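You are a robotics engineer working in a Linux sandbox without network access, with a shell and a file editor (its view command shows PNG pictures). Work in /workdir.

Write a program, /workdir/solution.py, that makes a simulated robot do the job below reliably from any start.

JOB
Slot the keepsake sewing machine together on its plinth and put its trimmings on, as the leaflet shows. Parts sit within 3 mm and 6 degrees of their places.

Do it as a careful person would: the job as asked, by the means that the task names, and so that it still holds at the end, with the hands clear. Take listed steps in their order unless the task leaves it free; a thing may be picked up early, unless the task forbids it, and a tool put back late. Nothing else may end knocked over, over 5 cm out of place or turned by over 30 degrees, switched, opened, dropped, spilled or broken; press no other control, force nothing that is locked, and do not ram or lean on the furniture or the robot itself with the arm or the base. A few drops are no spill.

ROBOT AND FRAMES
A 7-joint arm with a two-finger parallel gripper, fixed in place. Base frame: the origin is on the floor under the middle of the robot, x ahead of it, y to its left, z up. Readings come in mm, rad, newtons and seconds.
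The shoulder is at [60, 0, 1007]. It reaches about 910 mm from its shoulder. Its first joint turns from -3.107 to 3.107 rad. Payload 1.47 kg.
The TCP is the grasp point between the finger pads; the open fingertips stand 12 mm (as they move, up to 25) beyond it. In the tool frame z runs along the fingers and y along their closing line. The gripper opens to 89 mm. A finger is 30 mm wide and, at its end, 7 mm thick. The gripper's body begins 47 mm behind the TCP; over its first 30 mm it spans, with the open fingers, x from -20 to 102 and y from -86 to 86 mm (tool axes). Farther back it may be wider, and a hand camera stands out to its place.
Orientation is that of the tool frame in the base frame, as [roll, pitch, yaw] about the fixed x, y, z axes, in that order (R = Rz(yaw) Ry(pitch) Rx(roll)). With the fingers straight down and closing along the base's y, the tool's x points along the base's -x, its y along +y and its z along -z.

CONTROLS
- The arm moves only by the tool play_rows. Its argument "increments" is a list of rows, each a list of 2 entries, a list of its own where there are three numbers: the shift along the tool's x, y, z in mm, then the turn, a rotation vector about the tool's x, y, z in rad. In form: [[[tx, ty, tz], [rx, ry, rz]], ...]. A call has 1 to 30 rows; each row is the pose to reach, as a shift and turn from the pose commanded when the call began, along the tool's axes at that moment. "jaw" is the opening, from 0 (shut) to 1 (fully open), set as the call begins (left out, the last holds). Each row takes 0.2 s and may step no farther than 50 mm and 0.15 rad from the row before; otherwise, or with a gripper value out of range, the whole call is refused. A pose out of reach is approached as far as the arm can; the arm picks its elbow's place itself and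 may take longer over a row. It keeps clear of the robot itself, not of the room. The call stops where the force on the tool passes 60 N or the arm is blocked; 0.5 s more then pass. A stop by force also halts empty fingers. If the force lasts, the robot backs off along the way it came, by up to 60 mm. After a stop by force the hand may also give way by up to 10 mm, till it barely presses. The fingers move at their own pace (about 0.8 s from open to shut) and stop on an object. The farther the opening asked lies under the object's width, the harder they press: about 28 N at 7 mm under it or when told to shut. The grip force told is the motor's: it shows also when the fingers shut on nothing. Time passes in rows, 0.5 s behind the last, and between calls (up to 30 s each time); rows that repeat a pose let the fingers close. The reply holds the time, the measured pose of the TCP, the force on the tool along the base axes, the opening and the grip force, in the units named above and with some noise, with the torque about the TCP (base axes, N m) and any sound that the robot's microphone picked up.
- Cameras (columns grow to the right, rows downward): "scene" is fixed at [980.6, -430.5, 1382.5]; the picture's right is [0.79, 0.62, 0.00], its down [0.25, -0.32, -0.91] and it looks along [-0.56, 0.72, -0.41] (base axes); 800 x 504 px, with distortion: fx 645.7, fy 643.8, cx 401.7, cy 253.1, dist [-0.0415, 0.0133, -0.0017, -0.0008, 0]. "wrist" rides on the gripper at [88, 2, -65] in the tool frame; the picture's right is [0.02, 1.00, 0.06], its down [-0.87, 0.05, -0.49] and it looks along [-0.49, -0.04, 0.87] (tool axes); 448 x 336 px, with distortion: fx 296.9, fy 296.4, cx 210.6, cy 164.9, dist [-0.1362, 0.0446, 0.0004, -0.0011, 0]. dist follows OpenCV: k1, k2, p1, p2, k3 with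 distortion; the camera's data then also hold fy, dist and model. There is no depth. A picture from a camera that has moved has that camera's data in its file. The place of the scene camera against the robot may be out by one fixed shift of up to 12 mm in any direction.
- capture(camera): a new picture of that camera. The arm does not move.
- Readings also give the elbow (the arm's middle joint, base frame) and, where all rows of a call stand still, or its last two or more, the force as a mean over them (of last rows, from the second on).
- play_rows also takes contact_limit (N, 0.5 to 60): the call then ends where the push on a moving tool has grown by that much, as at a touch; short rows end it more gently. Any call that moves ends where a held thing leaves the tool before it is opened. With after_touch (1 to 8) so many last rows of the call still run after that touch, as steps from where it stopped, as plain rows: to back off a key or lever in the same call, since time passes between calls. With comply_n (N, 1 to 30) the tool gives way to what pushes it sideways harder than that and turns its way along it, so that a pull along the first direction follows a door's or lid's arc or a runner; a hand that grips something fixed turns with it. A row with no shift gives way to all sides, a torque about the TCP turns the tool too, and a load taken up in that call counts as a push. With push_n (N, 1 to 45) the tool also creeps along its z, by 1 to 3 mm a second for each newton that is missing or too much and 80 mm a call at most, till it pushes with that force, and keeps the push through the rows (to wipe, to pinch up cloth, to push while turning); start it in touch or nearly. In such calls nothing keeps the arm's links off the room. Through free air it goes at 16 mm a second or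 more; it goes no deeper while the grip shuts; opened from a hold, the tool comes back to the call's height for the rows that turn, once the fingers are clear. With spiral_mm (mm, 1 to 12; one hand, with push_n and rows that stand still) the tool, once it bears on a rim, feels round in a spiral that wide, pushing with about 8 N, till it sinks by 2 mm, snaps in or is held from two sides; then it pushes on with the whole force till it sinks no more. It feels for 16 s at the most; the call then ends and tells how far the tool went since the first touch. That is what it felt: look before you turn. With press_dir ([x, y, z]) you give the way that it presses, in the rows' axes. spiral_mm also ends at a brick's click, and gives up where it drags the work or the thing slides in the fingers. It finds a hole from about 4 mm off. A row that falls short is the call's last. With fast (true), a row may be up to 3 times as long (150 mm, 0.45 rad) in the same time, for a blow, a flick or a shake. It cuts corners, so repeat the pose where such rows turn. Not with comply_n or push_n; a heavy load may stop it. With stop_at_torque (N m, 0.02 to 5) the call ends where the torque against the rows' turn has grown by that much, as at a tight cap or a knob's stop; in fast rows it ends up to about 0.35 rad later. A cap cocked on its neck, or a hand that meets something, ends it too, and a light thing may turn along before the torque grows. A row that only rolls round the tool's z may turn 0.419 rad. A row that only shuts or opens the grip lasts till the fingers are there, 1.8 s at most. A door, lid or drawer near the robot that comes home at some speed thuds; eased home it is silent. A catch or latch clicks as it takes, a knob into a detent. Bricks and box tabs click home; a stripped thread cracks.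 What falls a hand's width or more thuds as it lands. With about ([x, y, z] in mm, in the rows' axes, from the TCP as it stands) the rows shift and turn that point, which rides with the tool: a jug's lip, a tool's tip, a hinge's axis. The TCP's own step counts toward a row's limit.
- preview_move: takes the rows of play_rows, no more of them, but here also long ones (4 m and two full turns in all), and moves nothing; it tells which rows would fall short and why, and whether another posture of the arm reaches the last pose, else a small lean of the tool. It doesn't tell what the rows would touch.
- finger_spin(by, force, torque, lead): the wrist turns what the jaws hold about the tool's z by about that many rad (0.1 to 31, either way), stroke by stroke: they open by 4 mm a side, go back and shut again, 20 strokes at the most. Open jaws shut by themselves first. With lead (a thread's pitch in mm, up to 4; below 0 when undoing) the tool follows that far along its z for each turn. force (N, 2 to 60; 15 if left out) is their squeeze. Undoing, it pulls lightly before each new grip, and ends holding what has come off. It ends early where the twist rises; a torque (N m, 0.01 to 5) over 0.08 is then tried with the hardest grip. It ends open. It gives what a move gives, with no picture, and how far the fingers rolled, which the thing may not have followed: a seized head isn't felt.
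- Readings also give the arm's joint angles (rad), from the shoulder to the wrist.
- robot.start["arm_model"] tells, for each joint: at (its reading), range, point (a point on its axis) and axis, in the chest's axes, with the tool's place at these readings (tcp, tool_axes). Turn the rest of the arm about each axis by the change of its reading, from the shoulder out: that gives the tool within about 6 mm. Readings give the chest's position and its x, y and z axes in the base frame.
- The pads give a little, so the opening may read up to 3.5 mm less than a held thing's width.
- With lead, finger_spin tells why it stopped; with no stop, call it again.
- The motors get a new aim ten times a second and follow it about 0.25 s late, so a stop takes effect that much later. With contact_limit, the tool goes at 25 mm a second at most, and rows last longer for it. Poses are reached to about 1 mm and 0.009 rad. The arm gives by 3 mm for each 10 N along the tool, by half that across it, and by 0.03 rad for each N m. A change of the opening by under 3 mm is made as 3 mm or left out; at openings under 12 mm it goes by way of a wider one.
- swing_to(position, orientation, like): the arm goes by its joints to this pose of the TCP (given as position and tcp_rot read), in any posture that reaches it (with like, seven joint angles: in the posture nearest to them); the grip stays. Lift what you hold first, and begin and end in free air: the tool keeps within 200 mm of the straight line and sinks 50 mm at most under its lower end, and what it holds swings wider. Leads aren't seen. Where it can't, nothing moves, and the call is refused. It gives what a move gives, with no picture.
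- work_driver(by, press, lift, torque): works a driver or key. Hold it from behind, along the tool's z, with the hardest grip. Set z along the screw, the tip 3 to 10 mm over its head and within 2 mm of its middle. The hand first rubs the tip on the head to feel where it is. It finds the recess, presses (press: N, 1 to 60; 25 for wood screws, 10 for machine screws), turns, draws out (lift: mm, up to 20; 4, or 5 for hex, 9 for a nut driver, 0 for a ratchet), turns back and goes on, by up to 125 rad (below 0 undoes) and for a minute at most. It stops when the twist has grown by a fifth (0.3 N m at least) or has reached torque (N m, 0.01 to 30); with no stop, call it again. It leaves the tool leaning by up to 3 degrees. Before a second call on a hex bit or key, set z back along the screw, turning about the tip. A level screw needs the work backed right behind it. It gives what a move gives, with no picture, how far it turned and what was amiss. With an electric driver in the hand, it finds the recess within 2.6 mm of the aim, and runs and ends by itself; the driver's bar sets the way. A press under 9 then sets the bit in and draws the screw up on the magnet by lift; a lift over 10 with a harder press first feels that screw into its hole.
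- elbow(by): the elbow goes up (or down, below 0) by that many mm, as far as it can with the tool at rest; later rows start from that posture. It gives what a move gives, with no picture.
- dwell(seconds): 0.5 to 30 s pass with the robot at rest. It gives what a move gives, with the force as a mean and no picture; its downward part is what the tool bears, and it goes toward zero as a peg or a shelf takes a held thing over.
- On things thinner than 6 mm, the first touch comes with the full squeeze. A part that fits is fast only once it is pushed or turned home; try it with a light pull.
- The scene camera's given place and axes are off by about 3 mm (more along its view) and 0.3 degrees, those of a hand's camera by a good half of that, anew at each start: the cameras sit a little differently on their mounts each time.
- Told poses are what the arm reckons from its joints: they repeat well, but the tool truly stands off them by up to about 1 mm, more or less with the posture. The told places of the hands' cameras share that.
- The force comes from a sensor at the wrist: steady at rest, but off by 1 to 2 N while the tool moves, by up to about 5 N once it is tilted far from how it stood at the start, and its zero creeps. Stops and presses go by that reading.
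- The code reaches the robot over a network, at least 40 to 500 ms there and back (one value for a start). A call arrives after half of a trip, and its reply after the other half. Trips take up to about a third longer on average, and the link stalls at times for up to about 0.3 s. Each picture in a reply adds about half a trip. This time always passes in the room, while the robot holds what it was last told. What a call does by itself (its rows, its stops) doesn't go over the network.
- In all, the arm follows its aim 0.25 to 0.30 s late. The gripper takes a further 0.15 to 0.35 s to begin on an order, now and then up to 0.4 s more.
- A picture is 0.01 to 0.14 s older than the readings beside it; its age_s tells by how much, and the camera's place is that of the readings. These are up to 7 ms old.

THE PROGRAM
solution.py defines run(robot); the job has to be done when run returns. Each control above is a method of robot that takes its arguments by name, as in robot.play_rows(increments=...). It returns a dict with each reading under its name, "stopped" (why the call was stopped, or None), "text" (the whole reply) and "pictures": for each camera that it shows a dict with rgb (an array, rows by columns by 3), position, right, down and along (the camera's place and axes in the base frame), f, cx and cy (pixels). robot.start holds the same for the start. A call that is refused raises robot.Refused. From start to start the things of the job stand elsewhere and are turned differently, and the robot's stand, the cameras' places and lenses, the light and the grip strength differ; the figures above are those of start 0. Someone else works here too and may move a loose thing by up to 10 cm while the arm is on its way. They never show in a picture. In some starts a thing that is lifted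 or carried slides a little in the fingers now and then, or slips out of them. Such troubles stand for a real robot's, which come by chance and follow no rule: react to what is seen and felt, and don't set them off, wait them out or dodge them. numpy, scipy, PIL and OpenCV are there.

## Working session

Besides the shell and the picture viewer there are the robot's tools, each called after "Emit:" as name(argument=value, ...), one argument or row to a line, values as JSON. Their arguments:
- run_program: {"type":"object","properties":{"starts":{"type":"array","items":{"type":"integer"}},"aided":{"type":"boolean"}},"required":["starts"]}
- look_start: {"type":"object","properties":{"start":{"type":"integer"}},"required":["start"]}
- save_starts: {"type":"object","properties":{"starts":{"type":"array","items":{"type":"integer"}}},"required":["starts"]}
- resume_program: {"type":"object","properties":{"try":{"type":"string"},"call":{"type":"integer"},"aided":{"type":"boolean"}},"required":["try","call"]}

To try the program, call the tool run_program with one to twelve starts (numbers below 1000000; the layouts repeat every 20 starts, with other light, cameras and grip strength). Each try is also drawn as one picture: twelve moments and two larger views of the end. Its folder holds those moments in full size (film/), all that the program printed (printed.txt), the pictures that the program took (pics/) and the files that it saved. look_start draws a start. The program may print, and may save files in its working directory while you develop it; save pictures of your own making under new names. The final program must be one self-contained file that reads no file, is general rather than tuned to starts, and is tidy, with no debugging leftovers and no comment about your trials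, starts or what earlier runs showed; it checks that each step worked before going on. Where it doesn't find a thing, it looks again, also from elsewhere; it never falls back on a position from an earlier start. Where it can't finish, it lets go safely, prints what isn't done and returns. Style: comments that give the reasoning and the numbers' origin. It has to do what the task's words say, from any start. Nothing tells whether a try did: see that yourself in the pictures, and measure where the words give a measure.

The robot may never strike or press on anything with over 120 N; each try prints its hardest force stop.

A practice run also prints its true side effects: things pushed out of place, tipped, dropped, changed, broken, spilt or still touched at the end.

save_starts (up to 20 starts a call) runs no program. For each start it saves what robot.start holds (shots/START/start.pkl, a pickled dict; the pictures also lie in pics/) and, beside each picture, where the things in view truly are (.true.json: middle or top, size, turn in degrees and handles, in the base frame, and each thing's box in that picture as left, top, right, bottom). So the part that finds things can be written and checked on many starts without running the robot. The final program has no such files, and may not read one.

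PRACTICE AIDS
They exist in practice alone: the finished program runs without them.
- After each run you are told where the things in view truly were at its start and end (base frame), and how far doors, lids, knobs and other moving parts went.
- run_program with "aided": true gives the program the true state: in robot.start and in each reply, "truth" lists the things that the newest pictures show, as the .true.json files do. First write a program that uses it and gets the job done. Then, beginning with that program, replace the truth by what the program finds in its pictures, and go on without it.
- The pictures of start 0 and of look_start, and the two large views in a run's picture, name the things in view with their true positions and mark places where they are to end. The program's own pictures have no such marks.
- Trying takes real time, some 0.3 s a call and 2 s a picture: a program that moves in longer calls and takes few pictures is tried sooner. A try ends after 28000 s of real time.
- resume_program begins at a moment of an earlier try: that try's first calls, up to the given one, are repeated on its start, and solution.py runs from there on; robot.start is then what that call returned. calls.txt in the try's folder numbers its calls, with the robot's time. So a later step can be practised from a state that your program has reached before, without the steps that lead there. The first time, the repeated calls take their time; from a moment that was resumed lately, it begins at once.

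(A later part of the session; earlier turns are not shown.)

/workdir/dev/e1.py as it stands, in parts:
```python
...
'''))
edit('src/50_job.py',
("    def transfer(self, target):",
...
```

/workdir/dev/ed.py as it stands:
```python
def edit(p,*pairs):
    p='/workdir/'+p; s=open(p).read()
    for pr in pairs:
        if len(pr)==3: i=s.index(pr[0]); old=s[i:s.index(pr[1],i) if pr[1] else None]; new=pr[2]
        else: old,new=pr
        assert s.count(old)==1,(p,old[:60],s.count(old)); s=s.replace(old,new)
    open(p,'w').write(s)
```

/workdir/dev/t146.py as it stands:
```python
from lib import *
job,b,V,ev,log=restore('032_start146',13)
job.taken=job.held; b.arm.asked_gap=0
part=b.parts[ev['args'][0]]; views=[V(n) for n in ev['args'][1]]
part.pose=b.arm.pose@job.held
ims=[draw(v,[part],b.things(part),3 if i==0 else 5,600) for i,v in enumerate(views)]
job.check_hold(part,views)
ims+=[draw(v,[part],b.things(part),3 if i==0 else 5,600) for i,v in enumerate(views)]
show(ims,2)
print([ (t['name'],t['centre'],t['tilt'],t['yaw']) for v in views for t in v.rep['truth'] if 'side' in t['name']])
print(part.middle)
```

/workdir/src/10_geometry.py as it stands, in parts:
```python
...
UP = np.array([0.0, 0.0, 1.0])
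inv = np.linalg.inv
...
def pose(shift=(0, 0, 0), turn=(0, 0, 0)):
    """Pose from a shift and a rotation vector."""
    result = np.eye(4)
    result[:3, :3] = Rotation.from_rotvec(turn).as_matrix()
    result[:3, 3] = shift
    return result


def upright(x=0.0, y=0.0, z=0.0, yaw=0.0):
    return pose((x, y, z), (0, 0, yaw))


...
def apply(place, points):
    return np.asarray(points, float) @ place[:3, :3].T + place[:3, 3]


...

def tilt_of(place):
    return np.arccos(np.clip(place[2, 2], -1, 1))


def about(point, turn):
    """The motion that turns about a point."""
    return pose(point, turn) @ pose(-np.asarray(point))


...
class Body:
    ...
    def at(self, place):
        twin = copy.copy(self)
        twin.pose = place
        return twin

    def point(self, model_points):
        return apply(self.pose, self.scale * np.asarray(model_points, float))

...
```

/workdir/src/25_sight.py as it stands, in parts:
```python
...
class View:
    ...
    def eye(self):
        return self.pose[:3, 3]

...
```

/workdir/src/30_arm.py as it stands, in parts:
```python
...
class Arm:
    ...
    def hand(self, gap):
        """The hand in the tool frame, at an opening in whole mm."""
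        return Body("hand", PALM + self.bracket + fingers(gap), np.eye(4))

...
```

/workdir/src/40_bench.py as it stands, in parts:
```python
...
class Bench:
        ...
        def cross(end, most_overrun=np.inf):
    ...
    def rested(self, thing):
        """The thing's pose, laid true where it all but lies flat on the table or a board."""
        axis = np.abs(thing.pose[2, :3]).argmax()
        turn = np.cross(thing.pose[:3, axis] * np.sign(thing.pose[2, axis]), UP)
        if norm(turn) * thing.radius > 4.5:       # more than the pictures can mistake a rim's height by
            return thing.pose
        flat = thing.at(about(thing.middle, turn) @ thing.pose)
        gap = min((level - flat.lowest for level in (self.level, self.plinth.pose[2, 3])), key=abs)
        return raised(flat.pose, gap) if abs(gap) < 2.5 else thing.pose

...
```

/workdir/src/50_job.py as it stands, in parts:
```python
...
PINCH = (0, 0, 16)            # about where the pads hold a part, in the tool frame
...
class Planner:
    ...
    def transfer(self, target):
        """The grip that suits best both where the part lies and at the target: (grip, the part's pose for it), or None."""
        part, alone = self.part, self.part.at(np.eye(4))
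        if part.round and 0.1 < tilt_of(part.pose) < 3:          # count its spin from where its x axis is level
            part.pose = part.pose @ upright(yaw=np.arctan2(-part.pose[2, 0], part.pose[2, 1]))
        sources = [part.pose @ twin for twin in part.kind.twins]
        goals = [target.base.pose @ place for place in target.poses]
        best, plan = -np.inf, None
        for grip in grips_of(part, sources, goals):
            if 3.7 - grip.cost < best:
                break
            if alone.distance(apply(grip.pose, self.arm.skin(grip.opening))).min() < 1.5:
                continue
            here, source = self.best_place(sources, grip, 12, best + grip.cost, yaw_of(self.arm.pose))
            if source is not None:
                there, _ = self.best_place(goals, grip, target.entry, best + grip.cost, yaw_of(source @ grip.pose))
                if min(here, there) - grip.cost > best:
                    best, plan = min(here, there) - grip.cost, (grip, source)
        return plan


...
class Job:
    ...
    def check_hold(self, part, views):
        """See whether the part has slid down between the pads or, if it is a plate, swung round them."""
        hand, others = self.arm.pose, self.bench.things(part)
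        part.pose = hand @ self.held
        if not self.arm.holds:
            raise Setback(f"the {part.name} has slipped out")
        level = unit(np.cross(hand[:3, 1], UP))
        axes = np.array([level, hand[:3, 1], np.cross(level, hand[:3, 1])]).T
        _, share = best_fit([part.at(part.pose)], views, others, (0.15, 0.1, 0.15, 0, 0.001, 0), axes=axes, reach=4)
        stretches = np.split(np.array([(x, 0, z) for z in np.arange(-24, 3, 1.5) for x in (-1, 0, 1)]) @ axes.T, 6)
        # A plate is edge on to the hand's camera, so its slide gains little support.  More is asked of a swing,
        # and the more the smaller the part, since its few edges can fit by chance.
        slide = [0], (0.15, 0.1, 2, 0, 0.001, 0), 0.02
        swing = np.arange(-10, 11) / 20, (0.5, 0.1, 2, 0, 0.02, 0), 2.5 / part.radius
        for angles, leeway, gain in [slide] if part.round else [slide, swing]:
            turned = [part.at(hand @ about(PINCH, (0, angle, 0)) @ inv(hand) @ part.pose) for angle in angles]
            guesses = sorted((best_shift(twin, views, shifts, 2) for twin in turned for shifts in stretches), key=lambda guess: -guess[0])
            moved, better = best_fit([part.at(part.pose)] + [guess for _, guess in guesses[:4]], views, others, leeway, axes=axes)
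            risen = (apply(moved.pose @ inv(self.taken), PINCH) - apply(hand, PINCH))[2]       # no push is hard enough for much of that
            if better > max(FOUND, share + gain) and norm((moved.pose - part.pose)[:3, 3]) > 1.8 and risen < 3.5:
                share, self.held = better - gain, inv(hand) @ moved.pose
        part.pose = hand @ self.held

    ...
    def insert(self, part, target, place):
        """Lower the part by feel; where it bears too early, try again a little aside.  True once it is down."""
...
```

View /workdir/pics/m.png

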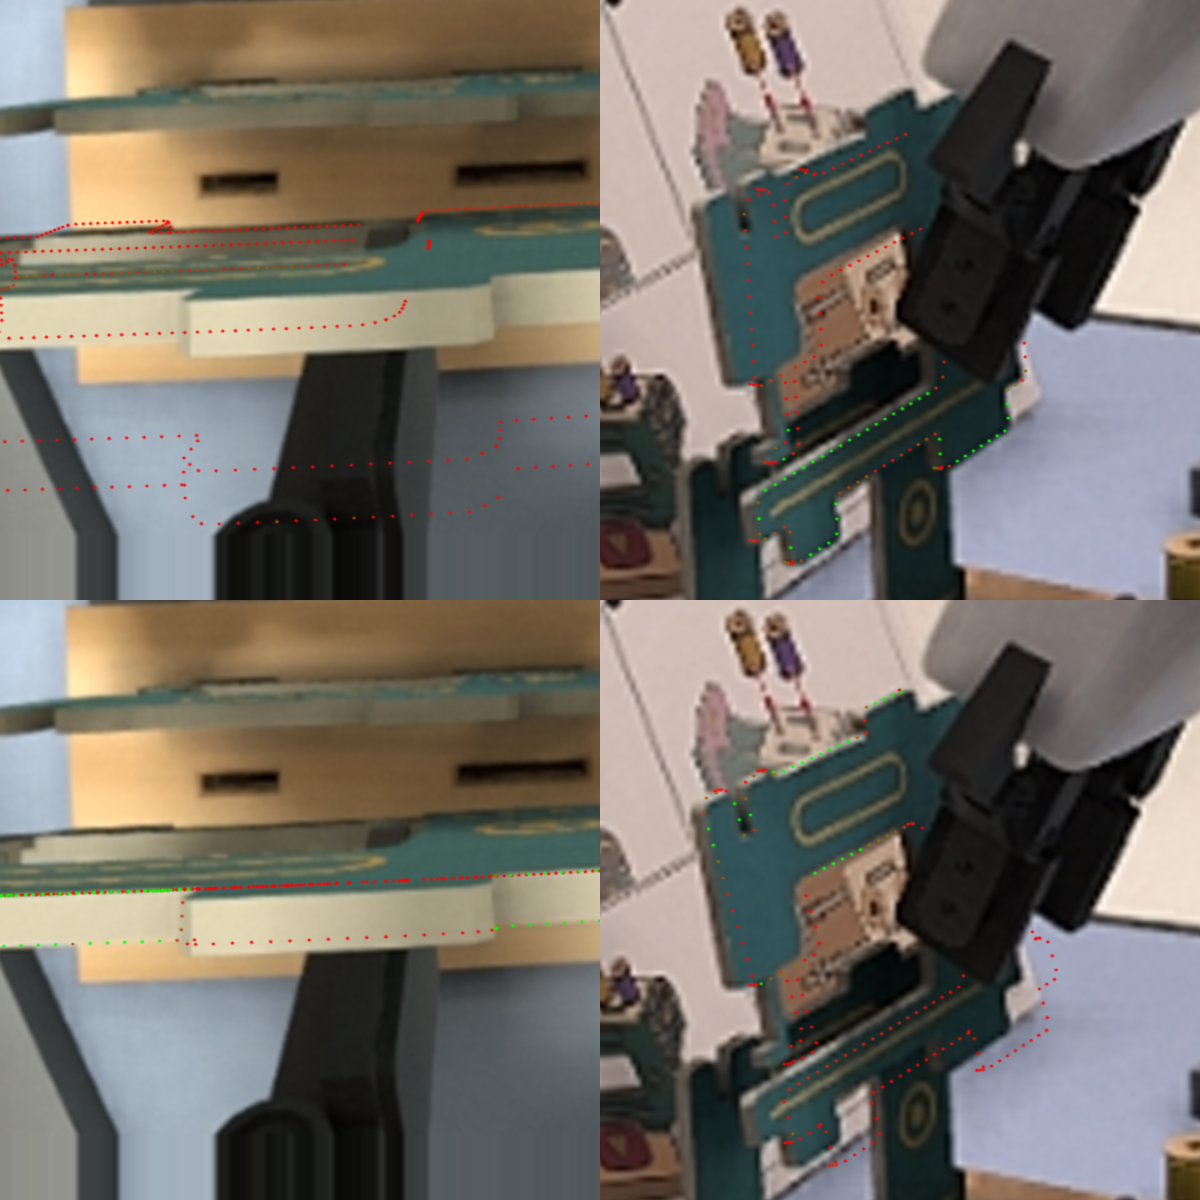

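```bash
cd /workdir/dev && sed -n '/e59 p63/,/== thimble/p' ../runs/032_start139/dbg.txt | grep -v "track_machine\|TRUTH" | cut -c1-170; cat ../src/20_kit.py
```

```text
  [e59 p63] transfer yellow spool -> plinth cost 5.8 w17 open27 lean 0.94 room 4.0 (14s)
  [e61 p65] track yellow spool True 0.44 err[-1.2 -0.3 -2.3] t78/90
     feel 5 short 1.5 [0.7, 1.8, 0.3]
     feel 3 short 2.3 [0.8, 2.1, 0.0]
  [e60 p65] pick gap 16.3 (33s)
     ! elbow ['out of reach, approached as far as the arm can: row 1'] None z=904
  [e62 p67] check_hold  [0.16, 0.22] [-0.9 -0.  -1.1  0. ] err[ 1.  -0.9 -1.2] t1/166
  [e64 p69] check_hold  [0.15, 0.26] [-1.5 -0.  -0.4  0. ] err[ 0.3 -1.2 -2.1] t0/166
     press 17.1 (17.0, [0, 2, 1]) (17.1, [1, 2, 2])
  [e66 p71] check_hold  [0.17, 0.25] [-1.4 -0.  -0.2  0. ] err[ 0.5 -0.5 -1.7] t0/166
     press 17.5 (16.9, [1, 2, 2]) (17.5, [0, 3, 2])
  [e68 p73] check_hold  [0.17, 0.25] [-1.5  0.  -0.3  0. ] err[ 0.  -0.7 -1.4] t0/166
     press 9.5 (16.4, [0, 2, 0]) (10.0, [0, 2, 1]) (9.5, [0, 2, 2])
  [e70 p75] check_hold  [0.16, 0.22] [-0.8 -0.  -1.   0. ] err[ 0.7 -0.5 -2. ] t0/167
     press 9.6 (16.9, [0, 2, 1]) (15.9, [0, 2, 0]) (9.6, [0, 2, 1]) (9.6, [0, 2, 2])
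  [e72 p77] check_hold  [0.16, 0.23] [-0.9  0.  -1.1  0. ] err[ 0.3 -0.6 -1.7] t0/167
     press 17.2 (16.9, [0, 2, 2]) (17.2, [0, 2, 2])
  [e74 p79] check_hold  [0.16, 0.25] [-1.6  0.  -0.4  0. ] err[ 0.  -0.8 -1.9] t0/166
     press 9.7 (9.9, [1, 2, 1]) (9.7, [1, 2, 2])
  [e76 p81] check_hold  [0.16, 0.25] [-1.5  0.  -0.3  0. ] err[ 0.6 -0.5 -1.4] t0/167
     press 17.2 (17.0, [0, 2, 1]) (17.2, [0, 2, 2])
  [e78 p83] check_hold  [0.15, 0.23] [-1.4  0.  -0.2  0. ] err[ 0.5 -0.9 -1.5] t0/167
     press 17.0 (17.1, [0, 2, 1]) (17.1, [0, 2, 2])
  [e80 p85] check_hold  [0.16, 0.24] [-1.4 -0.  -0.2  0. ] err[ 0.6 -1.  -1.4] t0/167
     press 9.5 (16.2, [0, 2, 0]) (9.6, [0, 2, 1]) (9.5, [0, 2, 1])
  [e82 p87] check_hold  [0.15, 0.24] [-1.5  0.  -0.4  0. ] err[ 0.  -0.5 -1.4] t0/167
     press 17.4 (17.7, [0, 2, 2]) (17.4, [0, 2, 2])
  [e84 p89] check_hold  [0.16, 0.25] [-1.6  0.  -0.4  0. ] err[ 0.1 -0.9 -1.4] t0/167
     press 9.0 (9.1, [0, 2, 1]) (9.0, [0, 2, 2])
  [e86 p91] sits True 0.4 [ 0.6 -1.   0.1 -1.1 -0.6 -0. ] err[ 0.3 -0.2 -1.7] t0/180
== purple spool t=584 real=776 [ 0.7  0.6  0.4  1.6 -0.8  1.4 -0.9]
  [e88 p91] transfer purple spool -> plinth cost 0.0 w17 open27 lean 0.00 room 4.0
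     ! elbow ['out of reach, approached as far as the arm can: row 1'] None z=836
  [e90 p93] track purple spool True 0.53 err[-0.1  0.7 -1.6] t0/0
  [e89 p93] pick gap 16.7 (16s)
  [e91 p95] check_hold  [0.37, 0.38] [ 0.9 -0.1 -0.9  0. ] err[ 0.4 -0.2 -1.7] t0/0
  [e93 p97] check_hold  [0.34, 0.34] [-0.   0.2  0.2  0. ] err[ 0.2 -0.3 -1.8] t0/0
     press -0.5 (-0.2, [0, 1, 0])
  [e95 p99] sits True 0.4 [ 0.7 -0.2  0.1 -0.8 -0.6 -0. ] err[-0.9  0.6 -2. ] t0/0
== thimble t=628 real=829 [ 0.7  0.4  0.1  1.7 -0.1  1.  -1.9]
# -------------------------------------------------------------------- the kit
# Outlines measured in rectified close-up pictures, for a plinth of 170 x 100.  The whole kit
# shares one scale, which is measured on the plinth.  A part's origin lies where it bears on its seat.

PLATE = 4.0           # thickness of all the flat parts
BOARD = 16.0          # thickness of the plinth and of the parts stand
SLOT = 2.2            # half the width of a slot or notch


def notch(x, mouth, end):
    """Corners of a notch with its 2 x 4 lead-in, in anticlockwise order of the plate's outline."""
    way = np.sign(end - mouth)
    half = [(SLOT + 2, mouth), (SLOT, mouth + 4 * way), (SLOT, end)]
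    return [(x - way * dx, z) for dx, z in half] + [(x + way * dx, z) for dx, z in half[::-1]]


def tab(x0, x1):
    return [(x0, 0), (x0, -9.5), (x0 + 1.5, -11), (x1 - 1.5, -11), (x1, -9.5), (x1, 0)]


def slot(x, y, length):
    return rectangle(x - length / 2 - 0.2, x + length / 2 + 0.2, y - SLOT, y + SLOT)


def peg(radius, foot, shoulder, tip_radius, top, x, y):
    return Turned([(radius, foot, "walnut"), (radius, shoulder, "walnut"), (tip_radius, top, "walnut"), (0, top)], x, y)


def spool(thread):
    return [Turned([(0, 0, "dark"), (2.7, 0, "beech"), (9.1, 0, "beech"), (8.5, 2, thread),
                    (9.1, 22, "beech"), (2.7, 22, "dark"), (0, 22)])]


PLINTH = [
    Slab(rectangle(-85, 85, -50, 50), BOARD, upright(z=-BOARD / 2), "wood",
         holes=[slot(x, y, length) for x, length in ((-40, 20), (35, 34)) for y in (2, 26)] + [slot(0, -34, 28)]),
    peg(6.5, 0, 6, 2.7, 12, 60, -28), peg(2.5, 0, 7, 1, 9, -60, -28)]
SIDE = [Slab(
    outline((-62, 0), *tab(-50, -30), *tab(18, 52), (62, 0), (62, 12, 3), (56, 12, 3), (56, 56, 5), (76, 56, 4),
            (76, 76, 4), *notch(67, 76, 66), (56, 76, 3), (56, 82, 3), (34, 82), (34, 86), (32, 88), (12, 88), (10, 86),
            (10, 82), (-29.5, 82), (-32.5, 84), *notch(-46, 84, 72), (-60, 84, 3), (-60, 38, 3), (-48, 38), (-48, 21),
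            (-54, 21), (-54, 17), (-44, 17), (-44, 38), (-32, 38, 3), (-32, 56, 4), (22, 56, 5), (22, 12, 5), (-62, 12, 3)),
    PLATE, ON_EDGE, "teal", "cream")]
HEAD_PLATE = [Slab(
    outline((-23, -14), *notch(-12, -14, 0), *notch(12, -14, 0), (23, -14), (23, 28, 12), (-23, 28, 12)),
    PLATE, ON_EDGE, "pink", "cream")]
WHEEL = [Slab(
    outline(*notch(-12, -18, 0)[1:], *notch(12, -18, 0)[:-1], *arc(0, 4, 26, -0.93, np.pi + 0.93)),
    PLATE, ON_EDGE, "black", "cream",
    marks=[(outline(*arc(0, 4, 23, -0.85, np.pi + 0.85), *arc(0, 4, 20.5, np.pi + 0.8, -0.8)), "gold", "black")])]
HUB = (0, 0, 4)
SIGN = [Slab(
    outline((-27, 0, 8), *tab(-14, 14), (27, 0, 8), (27, 30, 8), (-27, 30, 8)), PLATE, ON_EDGE, "red", "cream")]
DECK = [
    Slab(rectangle(-27, 27, -23, 23), PLATE, upright(z=PLATE / 2), "cream", holes=[slot(0, -12, 24), slot(0, 12, 24)]),
    peg(2, 4, 19.5, 0.7, 22, -15, 0), peg(2, 4, 19.5, 0.7, 22, 15, 0)]
THIMBLE = [Turned([(0, 0, "dark"), (7.2, 0, "silver"), (9.2, 0, "silver"), (8.4, 3, "silver"), (7.6, 18, "silver"),
                   (6.6, 20.2, None), (6.1, 21, "silver"), (0, 21)])]
PINCUSHION = [Turned([(0, 0, "dark"), (3.3, 0, "beech"), (14.5, 0, "beech"), (14.5, 12, "plush"), (15.8, 15, "plush"),
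                      (14.9, 19.5, "plush"), (12.1, 23.4, "plush"), (7.8, 26.2, "plush"), (0, 27.5)])]
STAND = [Slab(rectangle(-80, 80, -100, 100), BOARD, upright(z=-BOARD / 2), "grey")]
REST = [Slab(rectangle(-40, 40, -8.3, 8.3), 13, upright(), "grey")]
# The leaflet's sheet leans back by 20 degrees on a prop, which all but touches the wall.
SHEET = Slab(rectangle(-210, 210, 0, 300), 2, pose((0, 0.7, 4.8), (np.radians(70), 0, 0)), "paper")
LEAFLET = [SHEET, Slab(outline((2, 0), (146, 0), (146, 283), (105, 283)), 416, ACROSS)]

# Turns that leave a part looking the same.
ONE_WAY = [np.eye(4)]
TWO_WAYS = [np.eye(4), HALF_TURN]
ANY_WAY = [upright(yaw=k * np.pi / 24) for k in range(48)]
EITHER_END = ANY_WAY + [turn @ pose((0, 0, 22), (0, np.pi, 0)) for turn in ANY_WAY]

# Where a part can be pinched: the point (x, z) between the pads, the way they close (across its
# faces, along its x axis or along its height) and its width there.  The first pinch is the best.
FACES, ENDS, TALL = np.eye(4), upright(yaw=np.pi / 2), ON_EDGE
# Slots are a plate's places in the stand; a frail part buckles when it is squeezed hard edge to edge.
Kind = namedtuple("Kind", "solids colour twins pinches slots frail", defaults=[(), False])
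SPOOL_PINCHES = [(0, 13, ENDS, 18), (0, 11, TALL, 22), (0, 18, ENDS, 18)]
KINDS = {
    "side": Kind(SIDE, "teal", ONE_WAY,
                 [(14, 69, FACES, PLATE), (-10, 73, FACES, PLATE), (39, 34, ENDS, 34), (42, 69, FACES, PLATE), (-8, 69, TALL, 26),
                  (-46, 46, ENDS, 28), (0, 6, FACES, PLATE), (-6, 41, TALL, 82), (48, 30, FACES, PLATE), (-50, 58, FACES, PLATE)],
                 [(0, 78, 0), (0, 28, 0)]),
    "head plate": Kind(HEAD_PLATE, "pink", TWO_WAYS,
                       [(0, 22, FACES, PLATE), (0, 8, ENDS, 46), (0, 7, TALL, 42), (0, -6, FACES, PLATE), (17, 8, FACES, PLATE)],
                       [(-44, -25, 2), (42, -25, 2)], frail=True),
    "hand wheel": Kind(WHEEL, "gold", TWO_WAYS,
                       [(0, 26, FACES, PLATE), (0, 4, ENDS, 52), (0, 6, TALL, 48), (0, -10, FACES, PLATE), (20, 6, FACES, PLATE)],
                       [(-44, -25, 6), (42, -25, 6)]),
    "heart sign": Kind(SIGN, "red", TWO_WAYS,
                       [(0, 16, ENDS, 54), (0, 22, FACES, PLATE), (0, 20.5, ENDS, 54), (0, 9.5, TALL, 41), (0, -3, FACES, PLATE),
                        (21, 15, FACES, PLATE)],
                       [(0, -78, 0)]),
    "spool deck": Kind(DECK, "cream", TWO_WAYS,
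                       [(0, 14, ENDS, 34), (0, 2, ENDS, 54), (0, 2, FACES, 46), (15, 14, FACES, 4), (23, 2, TALL, PLATE)]),
    "yellow spool": Kind(spool("yellow"), "yellow", EITHER_END, SPOOL_PINCHES),
    "purple spool": Kind(spool("purple"), "purple", EITHER_END, SPOOL_PINCHES),
    "thimble": Kind(THIMBLE, "silver", ANY_WAY, [(0, 12, ENDS, 17.5), (0, 10.5, TALL, 21), (0, 17, ENDS, 16), (0, 3, ENDS, 18)]),
    "pincushion": Kind(PINCUSHION, "plush", ANY_WAY, [(0, 13, ENDS, 31.5), (0, 13.7, TALL, 27.5), (0, 5, ENDS, 29)]),
}

# The leaflet's steps 2 to 7 (step 1 is the plinth itself): the part, its seat on the plinth as
# (x, y, z, yaw), and how far above its seat it first meets its slot, notch or pin.
STEPS = [
    ("side", (0, 26, 0, 0), 11),
    ("side", (0, 2, 0, 0), 11),
    ("head plate", (-46, 14, 72, np.pi / 2), 26),
    ("hand wheel", (67, 14, 66, np.pi / 2), 28),
    ("spool deck", (22, 14, 82, 0), 6),
    ("yellow spool", (7, 14, 86, 0), 18),
    ("purple spool", (37, 14, 86, 0), 18),
    ("thimble", (60, -28, 0, 0), 12),
    ("pincushion", (-60, -28, 0, 0), 9),
    ("heart sign", (0, -34, 0, 0), 11),
]


class Part(Body):
    def __init__(self, name, seat, entry):
        self.kind, self.seat, self.entry = KINDS[name], seat, entry
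        super().__init__(name, self.kind.solids, colour=self.kind.colour)
```

```bash
cd /workdir && cat src/25_sight.py src/27_search.py
```

```text
# ---------------------------------------------------------------------- sight

# Tints as (log R/G, log B/G), less that of the leaflet's paper: this takes out shadows and colour cast.
# Colours that are not listed (dark, black, walnut) are told by being darker than their surroundings.
TINTS = {"paper": (0, 0), "grey": (-0.03, 0.05), "silver": (-0.015, 0.01), "cream": (0.05, -0.11), "wood": (0.18, -0.3),
         "beech": (0.16, -0.27), "gold": (0.2, -0.6), "yellow": (0.19, -1.25), "teal": (-0.58, 0.06),
         "red": (0.85, 0), "pink": (0.49, 0.15), "plush": (0.59, 0.24), "purple": (0.28, 0.55)}
PAPER = (0.135, -0.145)       # the paper's usual tint against the blue table, till it is measured
FLAT = (5, 5, 0.3, 0.003, 0.003, 0.1)        # leeway of a pose (shift, turn) for a thing that stands on a known level
UNSURE = (8, 8, 8, 0.003, 0.003, 0.1)       # the same on a level yet to be found
FREE = (8, 8, 8, 0.25, 0.25, 0.25)
FIXED = (0, 0, 0, 0, 0, 0)
CHANCE = 0.15         # the most support that bare table or another thing gives a match
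FOUND = 0.22          # the least support of a true match
SURE = 0.4            # support at which no better match is looked for


def camera_pose(picture):
    axes = np.array([picture["right"], picture["down"], picture["along"]]).T
    return pose(picture["position"], Rotation.from_matrix(axes).as_rotvec())


def tint_of(picture):
    logs = np.log(cv2.GaussianBlur(picture["rgb"].astype(np.float32), (0, 0), 0.7) + 6)
    return logs[..., ::2] - logs[..., 1:2], logs.mean(axis=2)


def compressed(tint):
    """Strong tints vary far more than pale ones; on this scale they vary by 0.2 (grey) to 0.5 (red)."""
    tint = np.asarray(tint, np.float32)
    return unit(tint) * np.arcsinh(norm(tint, axis=-1, keepdims=True) / 0.1)


def sample(image, pixels):
    pixels = pixels.astype(np.float32)
    return cv2.remap(image, pixels[..., 0], pixels[..., 1], cv2.INTER_LINEAR, borderMode=cv2.BORDER_REPLICATE)


class Camera:
    """What is learnt about a camera: the tints of table and paper in it, and the error of its told pose."""

    def __init__(self, picture, on_hand):
        self.fix, self.on_hand, self.paper = np.eye(4), on_hand, PAPER
        tint, brightness = tint_of(picture)
        tint = tint[brightness > np.log(70)]
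        counts, *bins = np.histogram2d(*tint.T, bins=100, range=[(-0.5, 0.5)] * 2)
        counts = ndimage.gaussian_filter(counts, 1)
        peaks = np.argwhere((counts == ndimage.maximum_filter(counts, 5)) & (counts > 0.001 * len(tint)))
        bluest = max(bins[0][peaks] + 0.005, key=lambda peak: peak[1] - peak[0])
        self.table_tint = np.median(tint[norm(tint - bluest, axis=1) < 0.03], axis=0)


class View:
    """One picture, with the hand as it stood then."""

    def __init__(self, camera, picture, hand):
        self.camera, self.told, self.hand = camera, camera_pose(picture), hand
        self.focal, self.centre = np.array([picture["f"], picture["fy"]]), np.array([picture["cx"], picture["cy"]])
        self.lens = picture["dist"]
        tint, self.brightness = tint_of(picture)
        self.tint = tint - camera.table_tint
        self.size = np.array(self.brightness.shape[::-1])
        # Edges are located in channels that are linear in RGB, where blur does not shift them.
        red, green, blue = cv2.split(cv2.GaussianBlur(picture["rgb"].astype(np.float32), (0, 0), 0.6))
        self.channels = cv2.merge([(red + green + blue) / 3, 1.5 * (red - green), 1.5 * (blue - green)])

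    @property
    def pose(self):
        return self.told @ self.camera.fix

    @property
    def eye(self):
        return self.pose[:3, 3]

    def pixel_size(self, point):
        return norm(point - self.eye) / self.focal[0]

    def project(self, points):
        local = apply(inv(self.pose), points)
        x, y = np.moveaxis(np.clip(local[..., :2] / np.maximum(local[..., 2:], 1), -1.4, 1.4), -1, 0)
        k1, k2, p1, p2, k3 = self.lens
        r2 = x * x + y * y
        gain = 1 + r2 * (k1 + r2 * (k2 + r2 * k3))
        return self.centre + self.focal * np.stack([x * gain + 2 * p1 * x * y + p2 * (r2 + 2 * x * x),
                                                    y * gain + 2 * p2 * x * y + p1 * (r2 + 2 * y * y)], axis=-1)

    def frames(self, pixels):
        return np.all((pixels > 3) & (pixels < self.size - 4), axis=-1)

    def sees(self, points, things):
        seen = self.frames(self.project(points))
        for thing, margin in {self.hand: 1.0, **dict.fromkeys(things, -0.3)}.items():
            seen[seen] = ~thing.hides(points[seen], self.eye, margin)
        return seen

    def likeness(self, colour):
        """How well each pixel fits a colour, from 0 to 1."""
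        return self.likeness_against(self.camera.paper, colour)

    @lru_cache(maxsize=96)
    def likeness_against(self, paper, colour):
        if colour not in TINTS and colour != "table":
            return 1 - np.exp(self.brightness - cv2.dilate(self.brightness, np.ones((13, 13))))
        tint = compressed(np.add(TINTS[colour], paper) if colour in TINTS else (0, 0))
        miss = np.sum((compressed(self.tint) - tint) ** 2, axis=2) / max(0.75, 0.6 * norm(tint) - 0.4) ** 2
        return 1 / (1 + miss) ** 2

    def edges(self, bodies, spacing):
        """Points on the bodies' edges, about `spacing` pixels apart, with directions and colours."""
        runs = []
        for body in bodies:
            step = 2 ** (round(2 * np.log2(spacing * self.pixel_size(body.middle))) / 2)
            runs += [(apply(place, points), along @ place[:3, :3].T, np.tile([left, right or ""], (len(points), 1)))
                     for solid, place in body.placed()
                     for points, along, left, right in solid.edges(apply(inv(place), self.eye), step) if left]
        return [np.vstack(column) for column in zip(*runs)]

    def leftward(self, points, along):
        return unit(self.project(points + 0.1 * along) - self.project(points))[..., ::-1] * (1, -1)

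    def agreement(self, left, right, colours):
        """How well the picture shows each edge's two colours at pixels (edges x tries x 2) on its two sides."""
        own, other = np.ones((2, 2, *left.shape[:2]), np.float32)
        for side, (here, there) in enumerate([(left, right), (right, left)]):
            for colour in set(colours[:, side]) - {""}:
                rows = colours[:, side] == colour
                own[side, rows], other[side, rows] = (sample(self.likeness(colour), at[rows]) for at in (here, there))
        return np.clip((own - other).sum(axis=0) + 0.4 * own[0] * own[1], 0, 1)


class Matches:
    """The visible model edges in a view, each with the picture's edges that lie across it."""

    def __init__(self, view, bodies, others, reach):
        points, along, colours = view.edges(bodies, 3)
        seen = view.sees(points, [*bodies, *others])
        self.view, self.points, self.along = view, points[seen], along[seen]
        self.pixels, self.normals = view.project(self.points), view.leftward(self.points, self.along)
        self.offsets = self.weights = np.zeros((0, 1))
        if not seen.any():
            return
        steps = np.arange(-reach - 1.5, reach + 1.6, 0.5)
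        normals = self.normals[:, None]
        lines = self.pixels[:, None] + steps[:, None] * normals
        strips = [sample(view.channels, lines + k * normals[..., ::-1] * (1, -1)) for k in (-1, 0, 1)]
        profile = np.mean(strips, axis=0)
        across = norm(profile[:, 4:] + profile[:, 3:-1] - profile[:, 1:-3] - profile[:, :-4], axis=2) / 3
        aslant = norm(strips[2] - strips[0], axis=2)[:, 3:-3] / 2
        before, peak, after = across[:, :-2], across[:, 1:-1], across[:, 2:]
        self.offsets = steps[3:-3] + np.clip(0.25 * (after - before) / np.maximum(2 * peak - before - after, 1e-6), -0.25, 0.25)
        faint = 1.5 + 0.012 * profile[:, 3:-3, 0]         # slope of grain and of soft shadows, in grey levels a pixel
        strength = (peak >= before) * (peak > after) * peak ** 2 / (peak ** 2 + 3 * aslant ** 2 + faint ** 2)
        fitting = view.agreement(lines[:, 3:-3] + 1.8 * normals, lines[:, 3:-3] - 1.8 * normals, colours[seen])
        self.weights = strength * np.sqrt(fitting)

    def misses(self, points, blur):
        """For the points as they now lie: how far off the likeliest edge is, in pixels, and how sure that is."""
        gaps = self.offsets - np.sum((self.view.project(points) - self.pixels) * self.normals, axis=1)[:, None]
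        weights = self.weights * np.exp(-0.5 * (gaps / blur) ** 2)
        best = np.arange(len(gaps)), weights.argmax(axis=1)
        return gaps[best], weights[best]


def refine(bodies, views, others, leeway, growth=0.0, cameras=None, reach=5, axes=np.eye(3)):
    """Move the bodies as one till their edges meet the pictures' edges (robust Gauss-Newton).

    `leeway` (along `axes`), `growth` and the leeways in `cameras` are the expected errors of the
    bodies' pose, of their scale and of the cameras' poses.  `reach` is the first search width in pixels.
    """
    cameras = cameras or {}
    spread = np.concatenate([leeway, [growth], *cameras.values()])
    total = np.zeros(len(spread))
    for blur in (reach / 2, reach / 3, 1.2, 0.8):
        matches = [Matches(view, bodies, others, 2 * blur + 1) for view in views]
        in_model = [apply(inv(bodies[0].pose), m.points) / bodies[0].scale for m in matches]
        # The fingers tie the hand's camera to the hand, also along the tool, which turning the hand cannot.
        fingers = [Matches(view, [view.hand], [], 2 * blur + 1) for view in views if view.camera in cameras and view.camera.on_hand]
        for _ in range(4):
            pivot = bodies[0].middle
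            normal, pull = np.eye(len(spread)), -total
            for match, model_points in itertools.zip_longest(matches + fingers, in_model):
                view, points = match.view, match.points if match in fingers else bodies[0].point(model_points)
                misses, weights = match.misses(points, blur)
                nudged = view.project(points + 0.01 * np.eye(3)[:, None]) - view.project(points)
                slope = np.sum(nudged * match.normals, axis=2).T / 0.01
                columns = [slope @ axes, np.cross(points - pivot, slope) @ axes,
                           np.sum(slope * (points - bodies[0].pose[:3, 3]), axis=1, keepdims=True)]
                for camera in cameras:
                    frame = -view.pose[:3, :3] * (camera is view.camera)
                    columns += [slope @ frame, np.cross(points - view.eye, slope) @ frame]
                jacobian = np.hstack(columns) * spread
                jacobian[:, :7] *= match in matches
                weighted = jacobian.T * weights / blur ** 2
                normal, pull = normal + weighted @ jacobian, pull + weighted @ misses
            step = np.linalg.solve(normal, pull)
            total, step = total + step, step * spread
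            motion = pose(axes @ step[:3]) @ about(pivot, axes @ step[3:6])
            for body in bodies:
                body.pose, body.scale = motion @ body.pose, body.scale * (1 + step[6])
            for camera, change in zip(cameras, step[7:].reshape(-1, 6)):
                camera.fix = camera.fix @ pose(change[:3], change[3:])


def evidence(bodies, views, others, way=None):
    """For each visible point of the bodies' edges, or of those that run that way, how well the pictures bear it out."""
    matches = [Matches(view, bodies, others, 2) for view in views]
    weights = np.concatenate([match.misses(match.points, 0.9)[1] for match in matches])
    return weights if way is None else weights[abs(np.vstack([match.along for match in matches]) @ way) > 0.7]


def support(bodies, views, others):
    """The share of the bodies' visible edges that the pictures bear out; 0 if hardly any are visible."""
    weights = evidence(bodies, views, others)
    return weights.sum() / (len(weights) + 10)


def board_is_there(bodies, views, others):
    """A board that is shifted along its length keeps its long edges, so those that run either way are asked alone as well."""
    ways = [evidence(bodies, views, others, way) for way in bodies[0].pose[:3, :2].T]
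    return support(bodies, views, others) > FOUND and all((weights - CHANCE).sum() > -1.5 for weights in ways)
# ------------------------------------------------------------- finding things

CELL = 3.0            # grid of the overhead maps


def grid(centre, reach):
    steps = np.arange(-reach, reach, CELL)
    return np.stack(np.meshgrid(steps, steps, 0.0), axis=-1)[:, :, 0] + centre


def overhead(views, colour, points):
    """For each view: the colour's likeness at the points, and which of them are in the picture."""
    pixels = [view.project(points) for view in views]
    framed = np.array([view.frames(at) for view, at in zip(views, pixels)])
    return framed * [sample(view.likeness(colour), at) for view, at in zip(views, pixels)], framed


def blobs(body, views, others, centre, reach, heights, count):
    """The places that look most like a patch of the body's colour and size from all the views."""
    points = np.array([grid((*centre[:2], height), reach) for height in heights])
    width = 0.3 * body.radius / CELL
    response = []
    for layer in points:
        likeness, framed = overhead(views, body.colour, layer)
        mean = likeness.sum(axis=0) / (framed.sum(axis=0) + 0.5)
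        response.append(cv2.GaussianBlur(mean, (0, 0), width) - cv2.GaussianBlur(mean, (0, 0), 2.5 * width))
    response = np.array(response)
    peaks = (response == ndimage.maximum_filter(response, (5, 9, 9))) & (response > 0.1 * response.max())
    spots = points[peaks][np.argsort(-response[peaks])]
    return spots[np.any([view.sees(spots, others) for view in views], axis=0)][:count]


def attitudes(body, tilts, step):
    """Each of the tilts at headings that move the body's rim by `step` mm from one to the next."""
    headings = np.linspace(0, 2 * np.pi, int(2 * np.pi * body.radius / step), endpoint=False)
    return [upright(yaw=yaw) @ tilt for tilt in tilts for yaw in headings[:1 if body.round and abs(tilt[2, 2]) > 0.999 else None]]


def best_shift(body, views, shifts, step):
    """The body at that one of the shifts where its outline agrees best with the colours, and how well."""
    total, count = np.zeros(len(shifts)), 0
    for view in views:
        middle, size = view.project(body.middle), view.pixel_size(body.middle)
        if view.frames(middle):
            points, along, colours = view.edges([body], 1.5 * step / size)
            at = view.project(points)[:, None] + view.project(body.middle + shifts) - middle
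            aside = view.leftward(points, along)[:, None] * max(1.5, 0.6 * step / size)
            total, count = total + view.agreement(at + aside, at - aside, colours).sum(axis=0), count + len(points)
    return total.max() / (count + 20), body.at(pose(shifts[total.argmax()]) @ body.pose)


def possible(body, others):
    """Things do not stand inside one another, nor all but in one place; a plate in the stand is a quarter within its outline."""
    return all(norm(other.middle - body.middle) > 8 for other in others) and body.overlap(others) < 0.4


def best_fit(guesses, views, others, leeway, **options):
    """Refine each guess; returns the one that is borne out best, and its support."""
    for guess in guesses:
        refine([guess], views, others, leeway, **options)
    fits = [(guess, support([guess], views, others) * possible(guess, others)) for guess in guesses]
    return max(fits, key=lambda fit: fit[1], default=(None, 0))


def around(spot):
    """Spots from which a board is found up to 11 cm away; over such a distance its look changes too much for one."""
    return spot + 65 * np.array(list(itertools.product((-1, 0, 1), (-1, 0, 1), [0])))


def search(body, views, others, spots, tilts, leeway, level=None, growth=0.0):
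    """Try the body in all attitudes within half its radius of the spots, resting on the level if one is given.

    A coarse pass picks the promising poses, a fine pass tries their neighbours, and the best are refined.
    """
    def best_of(guesses, step, count, keep):
        across = np.arange(-count, count + 1)
        shifts = step * np.array(list(itertools.product(across, across, across[abs(across) < 2] if level is None else [0])))
        if level is not None:
            guesses = [guess.at(raised(guess.pose, level - guess.lowest)) for guess in guesses]
        rated = sorted((best_shift(guess, views, shifts, step) for guess in guesses), key=lambda guess: -guess[0])
        return list(itertools.islice((guess for _, guess in rated if possible(guess, others)), keep))

    fine = np.clip(0.08 * body.radius, 2, 5)
    turned = [body.at(attitude) for attitude in attitudes(body, tilts, 3 * fine)]
    rough = best_of([twin.at(pose(spot - twin.middle) @ twin.pose) for twin in turned for spot in spots],
                    2 * fine, round(0.55 * body.radius / (2 * fine)), 30 + len(tilts) // 2)
    nudges = 1.2 * fine / body.radius * np.array([(0, 0, 0), UP, -UP] + [*np.eye(3)[:2], *-np.eye(3)[:2]] * (level is None))
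    near = [guess.at(about(guess.middle, nudge) @ guess.pose) for guess in rough for nudge in nudges]
    return best_fit(best_of(near, fine, 2, 10 + len(tilts) // 8), views, others, leeway, growth=growth)


def find_leaflet(views, level, near, bearing):
    """The leaflet, as the longest straight border of the table behind the plinth."""
    points = grid((*near[:2], level), 480)
    table = overhead(views, "table", points)[0].max(axis=0).astype(np.float32)
    middle = len(table) // 2
    lines = []
    for yaw in bearing - np.pi / 2 + np.arange(-0.7, 0.7, 0.01):
        turned = cv2.warpAffine(table, cv2.getRotationMatrix2D((middle, middle), np.degrees(yaw), 1), table.shape) > 0.5
        behind = ndimage.maximum_filter1d(turned, 21, axis=0, origin=-10)
        border = (turned[:-2] & ~behind[2:])[middle:middle + 100, middle - 80:middle + 80]
        lines.append((border.sum(axis=1).max(), yaw, middle + 1 + border.sum(axis=1).argmax(), turned))
    length, yaw, row, turned = max(lines, key=lambda line: line[0])
    if length * CELL < 120:
        return None
    # It ends where the table shows again just behind its foot.
    stretches = ndimage.label(~turned[row + 3])[0]
    left, right = (np.flatnonzero(stretches == np.bincount(stretches, turned[row - 2])[1:].argmax() + 1)[[0, -1]] - middle) * CELL
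    place = upright(*near[:2], level, yaw) @ upright((left + right) / 2, (row - middle) * CELL)
    # Its shadows blur those ends, so the sheet's own edges have the last word.
    guesses = [Body("leaflet", LEAFLET, place @ upright(shift), scale) for shift in np.arange(-36, 37, 12) for scale in (0.94, 1, 1.06)]
    return best_fit(guesses, views, [], FLAT, growth=0.04, reach=10)[0]


def paper_tint(leaflet, views):
    """The tint of the brighter half of what is pale on the leaflet's face."""
    face = leaflet.point(apply(SHEET.place, SHEET.skin(8)))
    pale = [[*PAPER, 0]]
    for view in views:
        seen = sample(np.dstack([view.tint, view.brightness]), view.project(face)[None])[0, view.sees(face, [])]
        pale += seen[norm(seen[:, :2], axis=1) < 0.3].tolist()
    pale.sort(key=lambda pixel: pixel[2])
    return tuple(np.median(pale[len(pale) // 2:], axis=0)[:2])
```

```bash
cd /workdir && grep -n "def raised" -B2 -A6 src/10_geometry.py && grep -n "def tilt_of" -A4 src/10_geometry.py && python3 - <<'E'
import sys; sys.path.insert(0,'/workdir/dev')
from ed import edit
edit('src/10_geometry.py',("def tilt_of(",'''def unspun(place):
    """The pose, turned about its own z axis till its x axis is level."""
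    return place @ upright(yaw=np.arctan2(-place[2, 0], place[2, 1]))


def tilt_of('''))
edit('src/50_job.py',("""        if part.round and 0.1 < tilt_of(part.pose) < 3:          # count its spin from where its x axis is level
            part.pose = part.pose @ upright(yaw=np.arctan2(-part.pose[2, 0], part.pose[2, 1]))
""","""        if part.round and 0.1 < tilt_of(part.pose) < 3:
            part.pose = unspun(part.pose)
"""),
("""        slide = [0], (0.15, 0.1, 2, 0, 0.001, 0), 0.02
        swing = np.arange(-10, 11) / 20, (0.5, 0.1, 2, 0, 0.02, 0), 2.5 / part.radius
        for angles, leeway, gain in [slide] if part.round else [slide, swing]:
            turned = [part.at(hand @ about(PINCH, (0, angle, 0)) @ inv(hand) @ part.pose) for angle in angles]
""","""        swings = [about(apply(hand, PINCH), angle * hand[:3, 1]) for angle in np.arange(-10, 11) / 20]
        tippings = [about(part.point((0, 0, -5)), angle * hand[:3, 1]) for angle in (-0.15, -0.1, -0.05, 0.05, 0.1, 0.15)]       # in its slot
        slide = [np.eye(4)], (0.15, 0.1, 2, 0, 0.001, 0), 0.02
        swing = swings + tippings, (0.5, 0.1, 2, 0, 0.02, 0), 2.5 / part.radius
        for turns, leeway, gain in [slide] if part.round else [slide, swing]:
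            turned = [part.at(turn @ part.pose) for turn in turns]
"""))
edit('src/40_bench.py',("""        axis = np.abs(thing.pose[2, :3]).argmax()
        turn = np.cross(thing.pose[:3, axis] * np.sign(thing.pose[2, axis]), UP)
""","""        axes = (unspun(thing.pose) if thing.round else thing.pose)[:3, :3].T
        turn = np.cross(max([*axes, *-axes], key=lambda axis: axis[2]), UP)
"""))
E
cd dev && python3 t146.py
```

```text
36-
37-
38:def raised(place, height):
39-    return upright(z=height) @ place
40-
41-
42-def apply(place, points):
43-    return np.asarray(points, float) @ place[:3, :3].T + place[:3, 3]
44-
56:def tilt_of(place):
57-    return np.arccos(np.clip(place[2, 2], -1, 1))
58-
59-
60-def about(point, turn):
[('machine side', [496.0, 509.0, 868.0], 8, -52.0), ('machine side', [511.0, 517.0, 800.0], 0, -52.0), ('machine side', [496.0, 509.0, 868.0], 8, -52.0), ('machine side', [511.0, 517.0, 800.0], 0, -52.0)]
[492.77 504.82 868.41]
```

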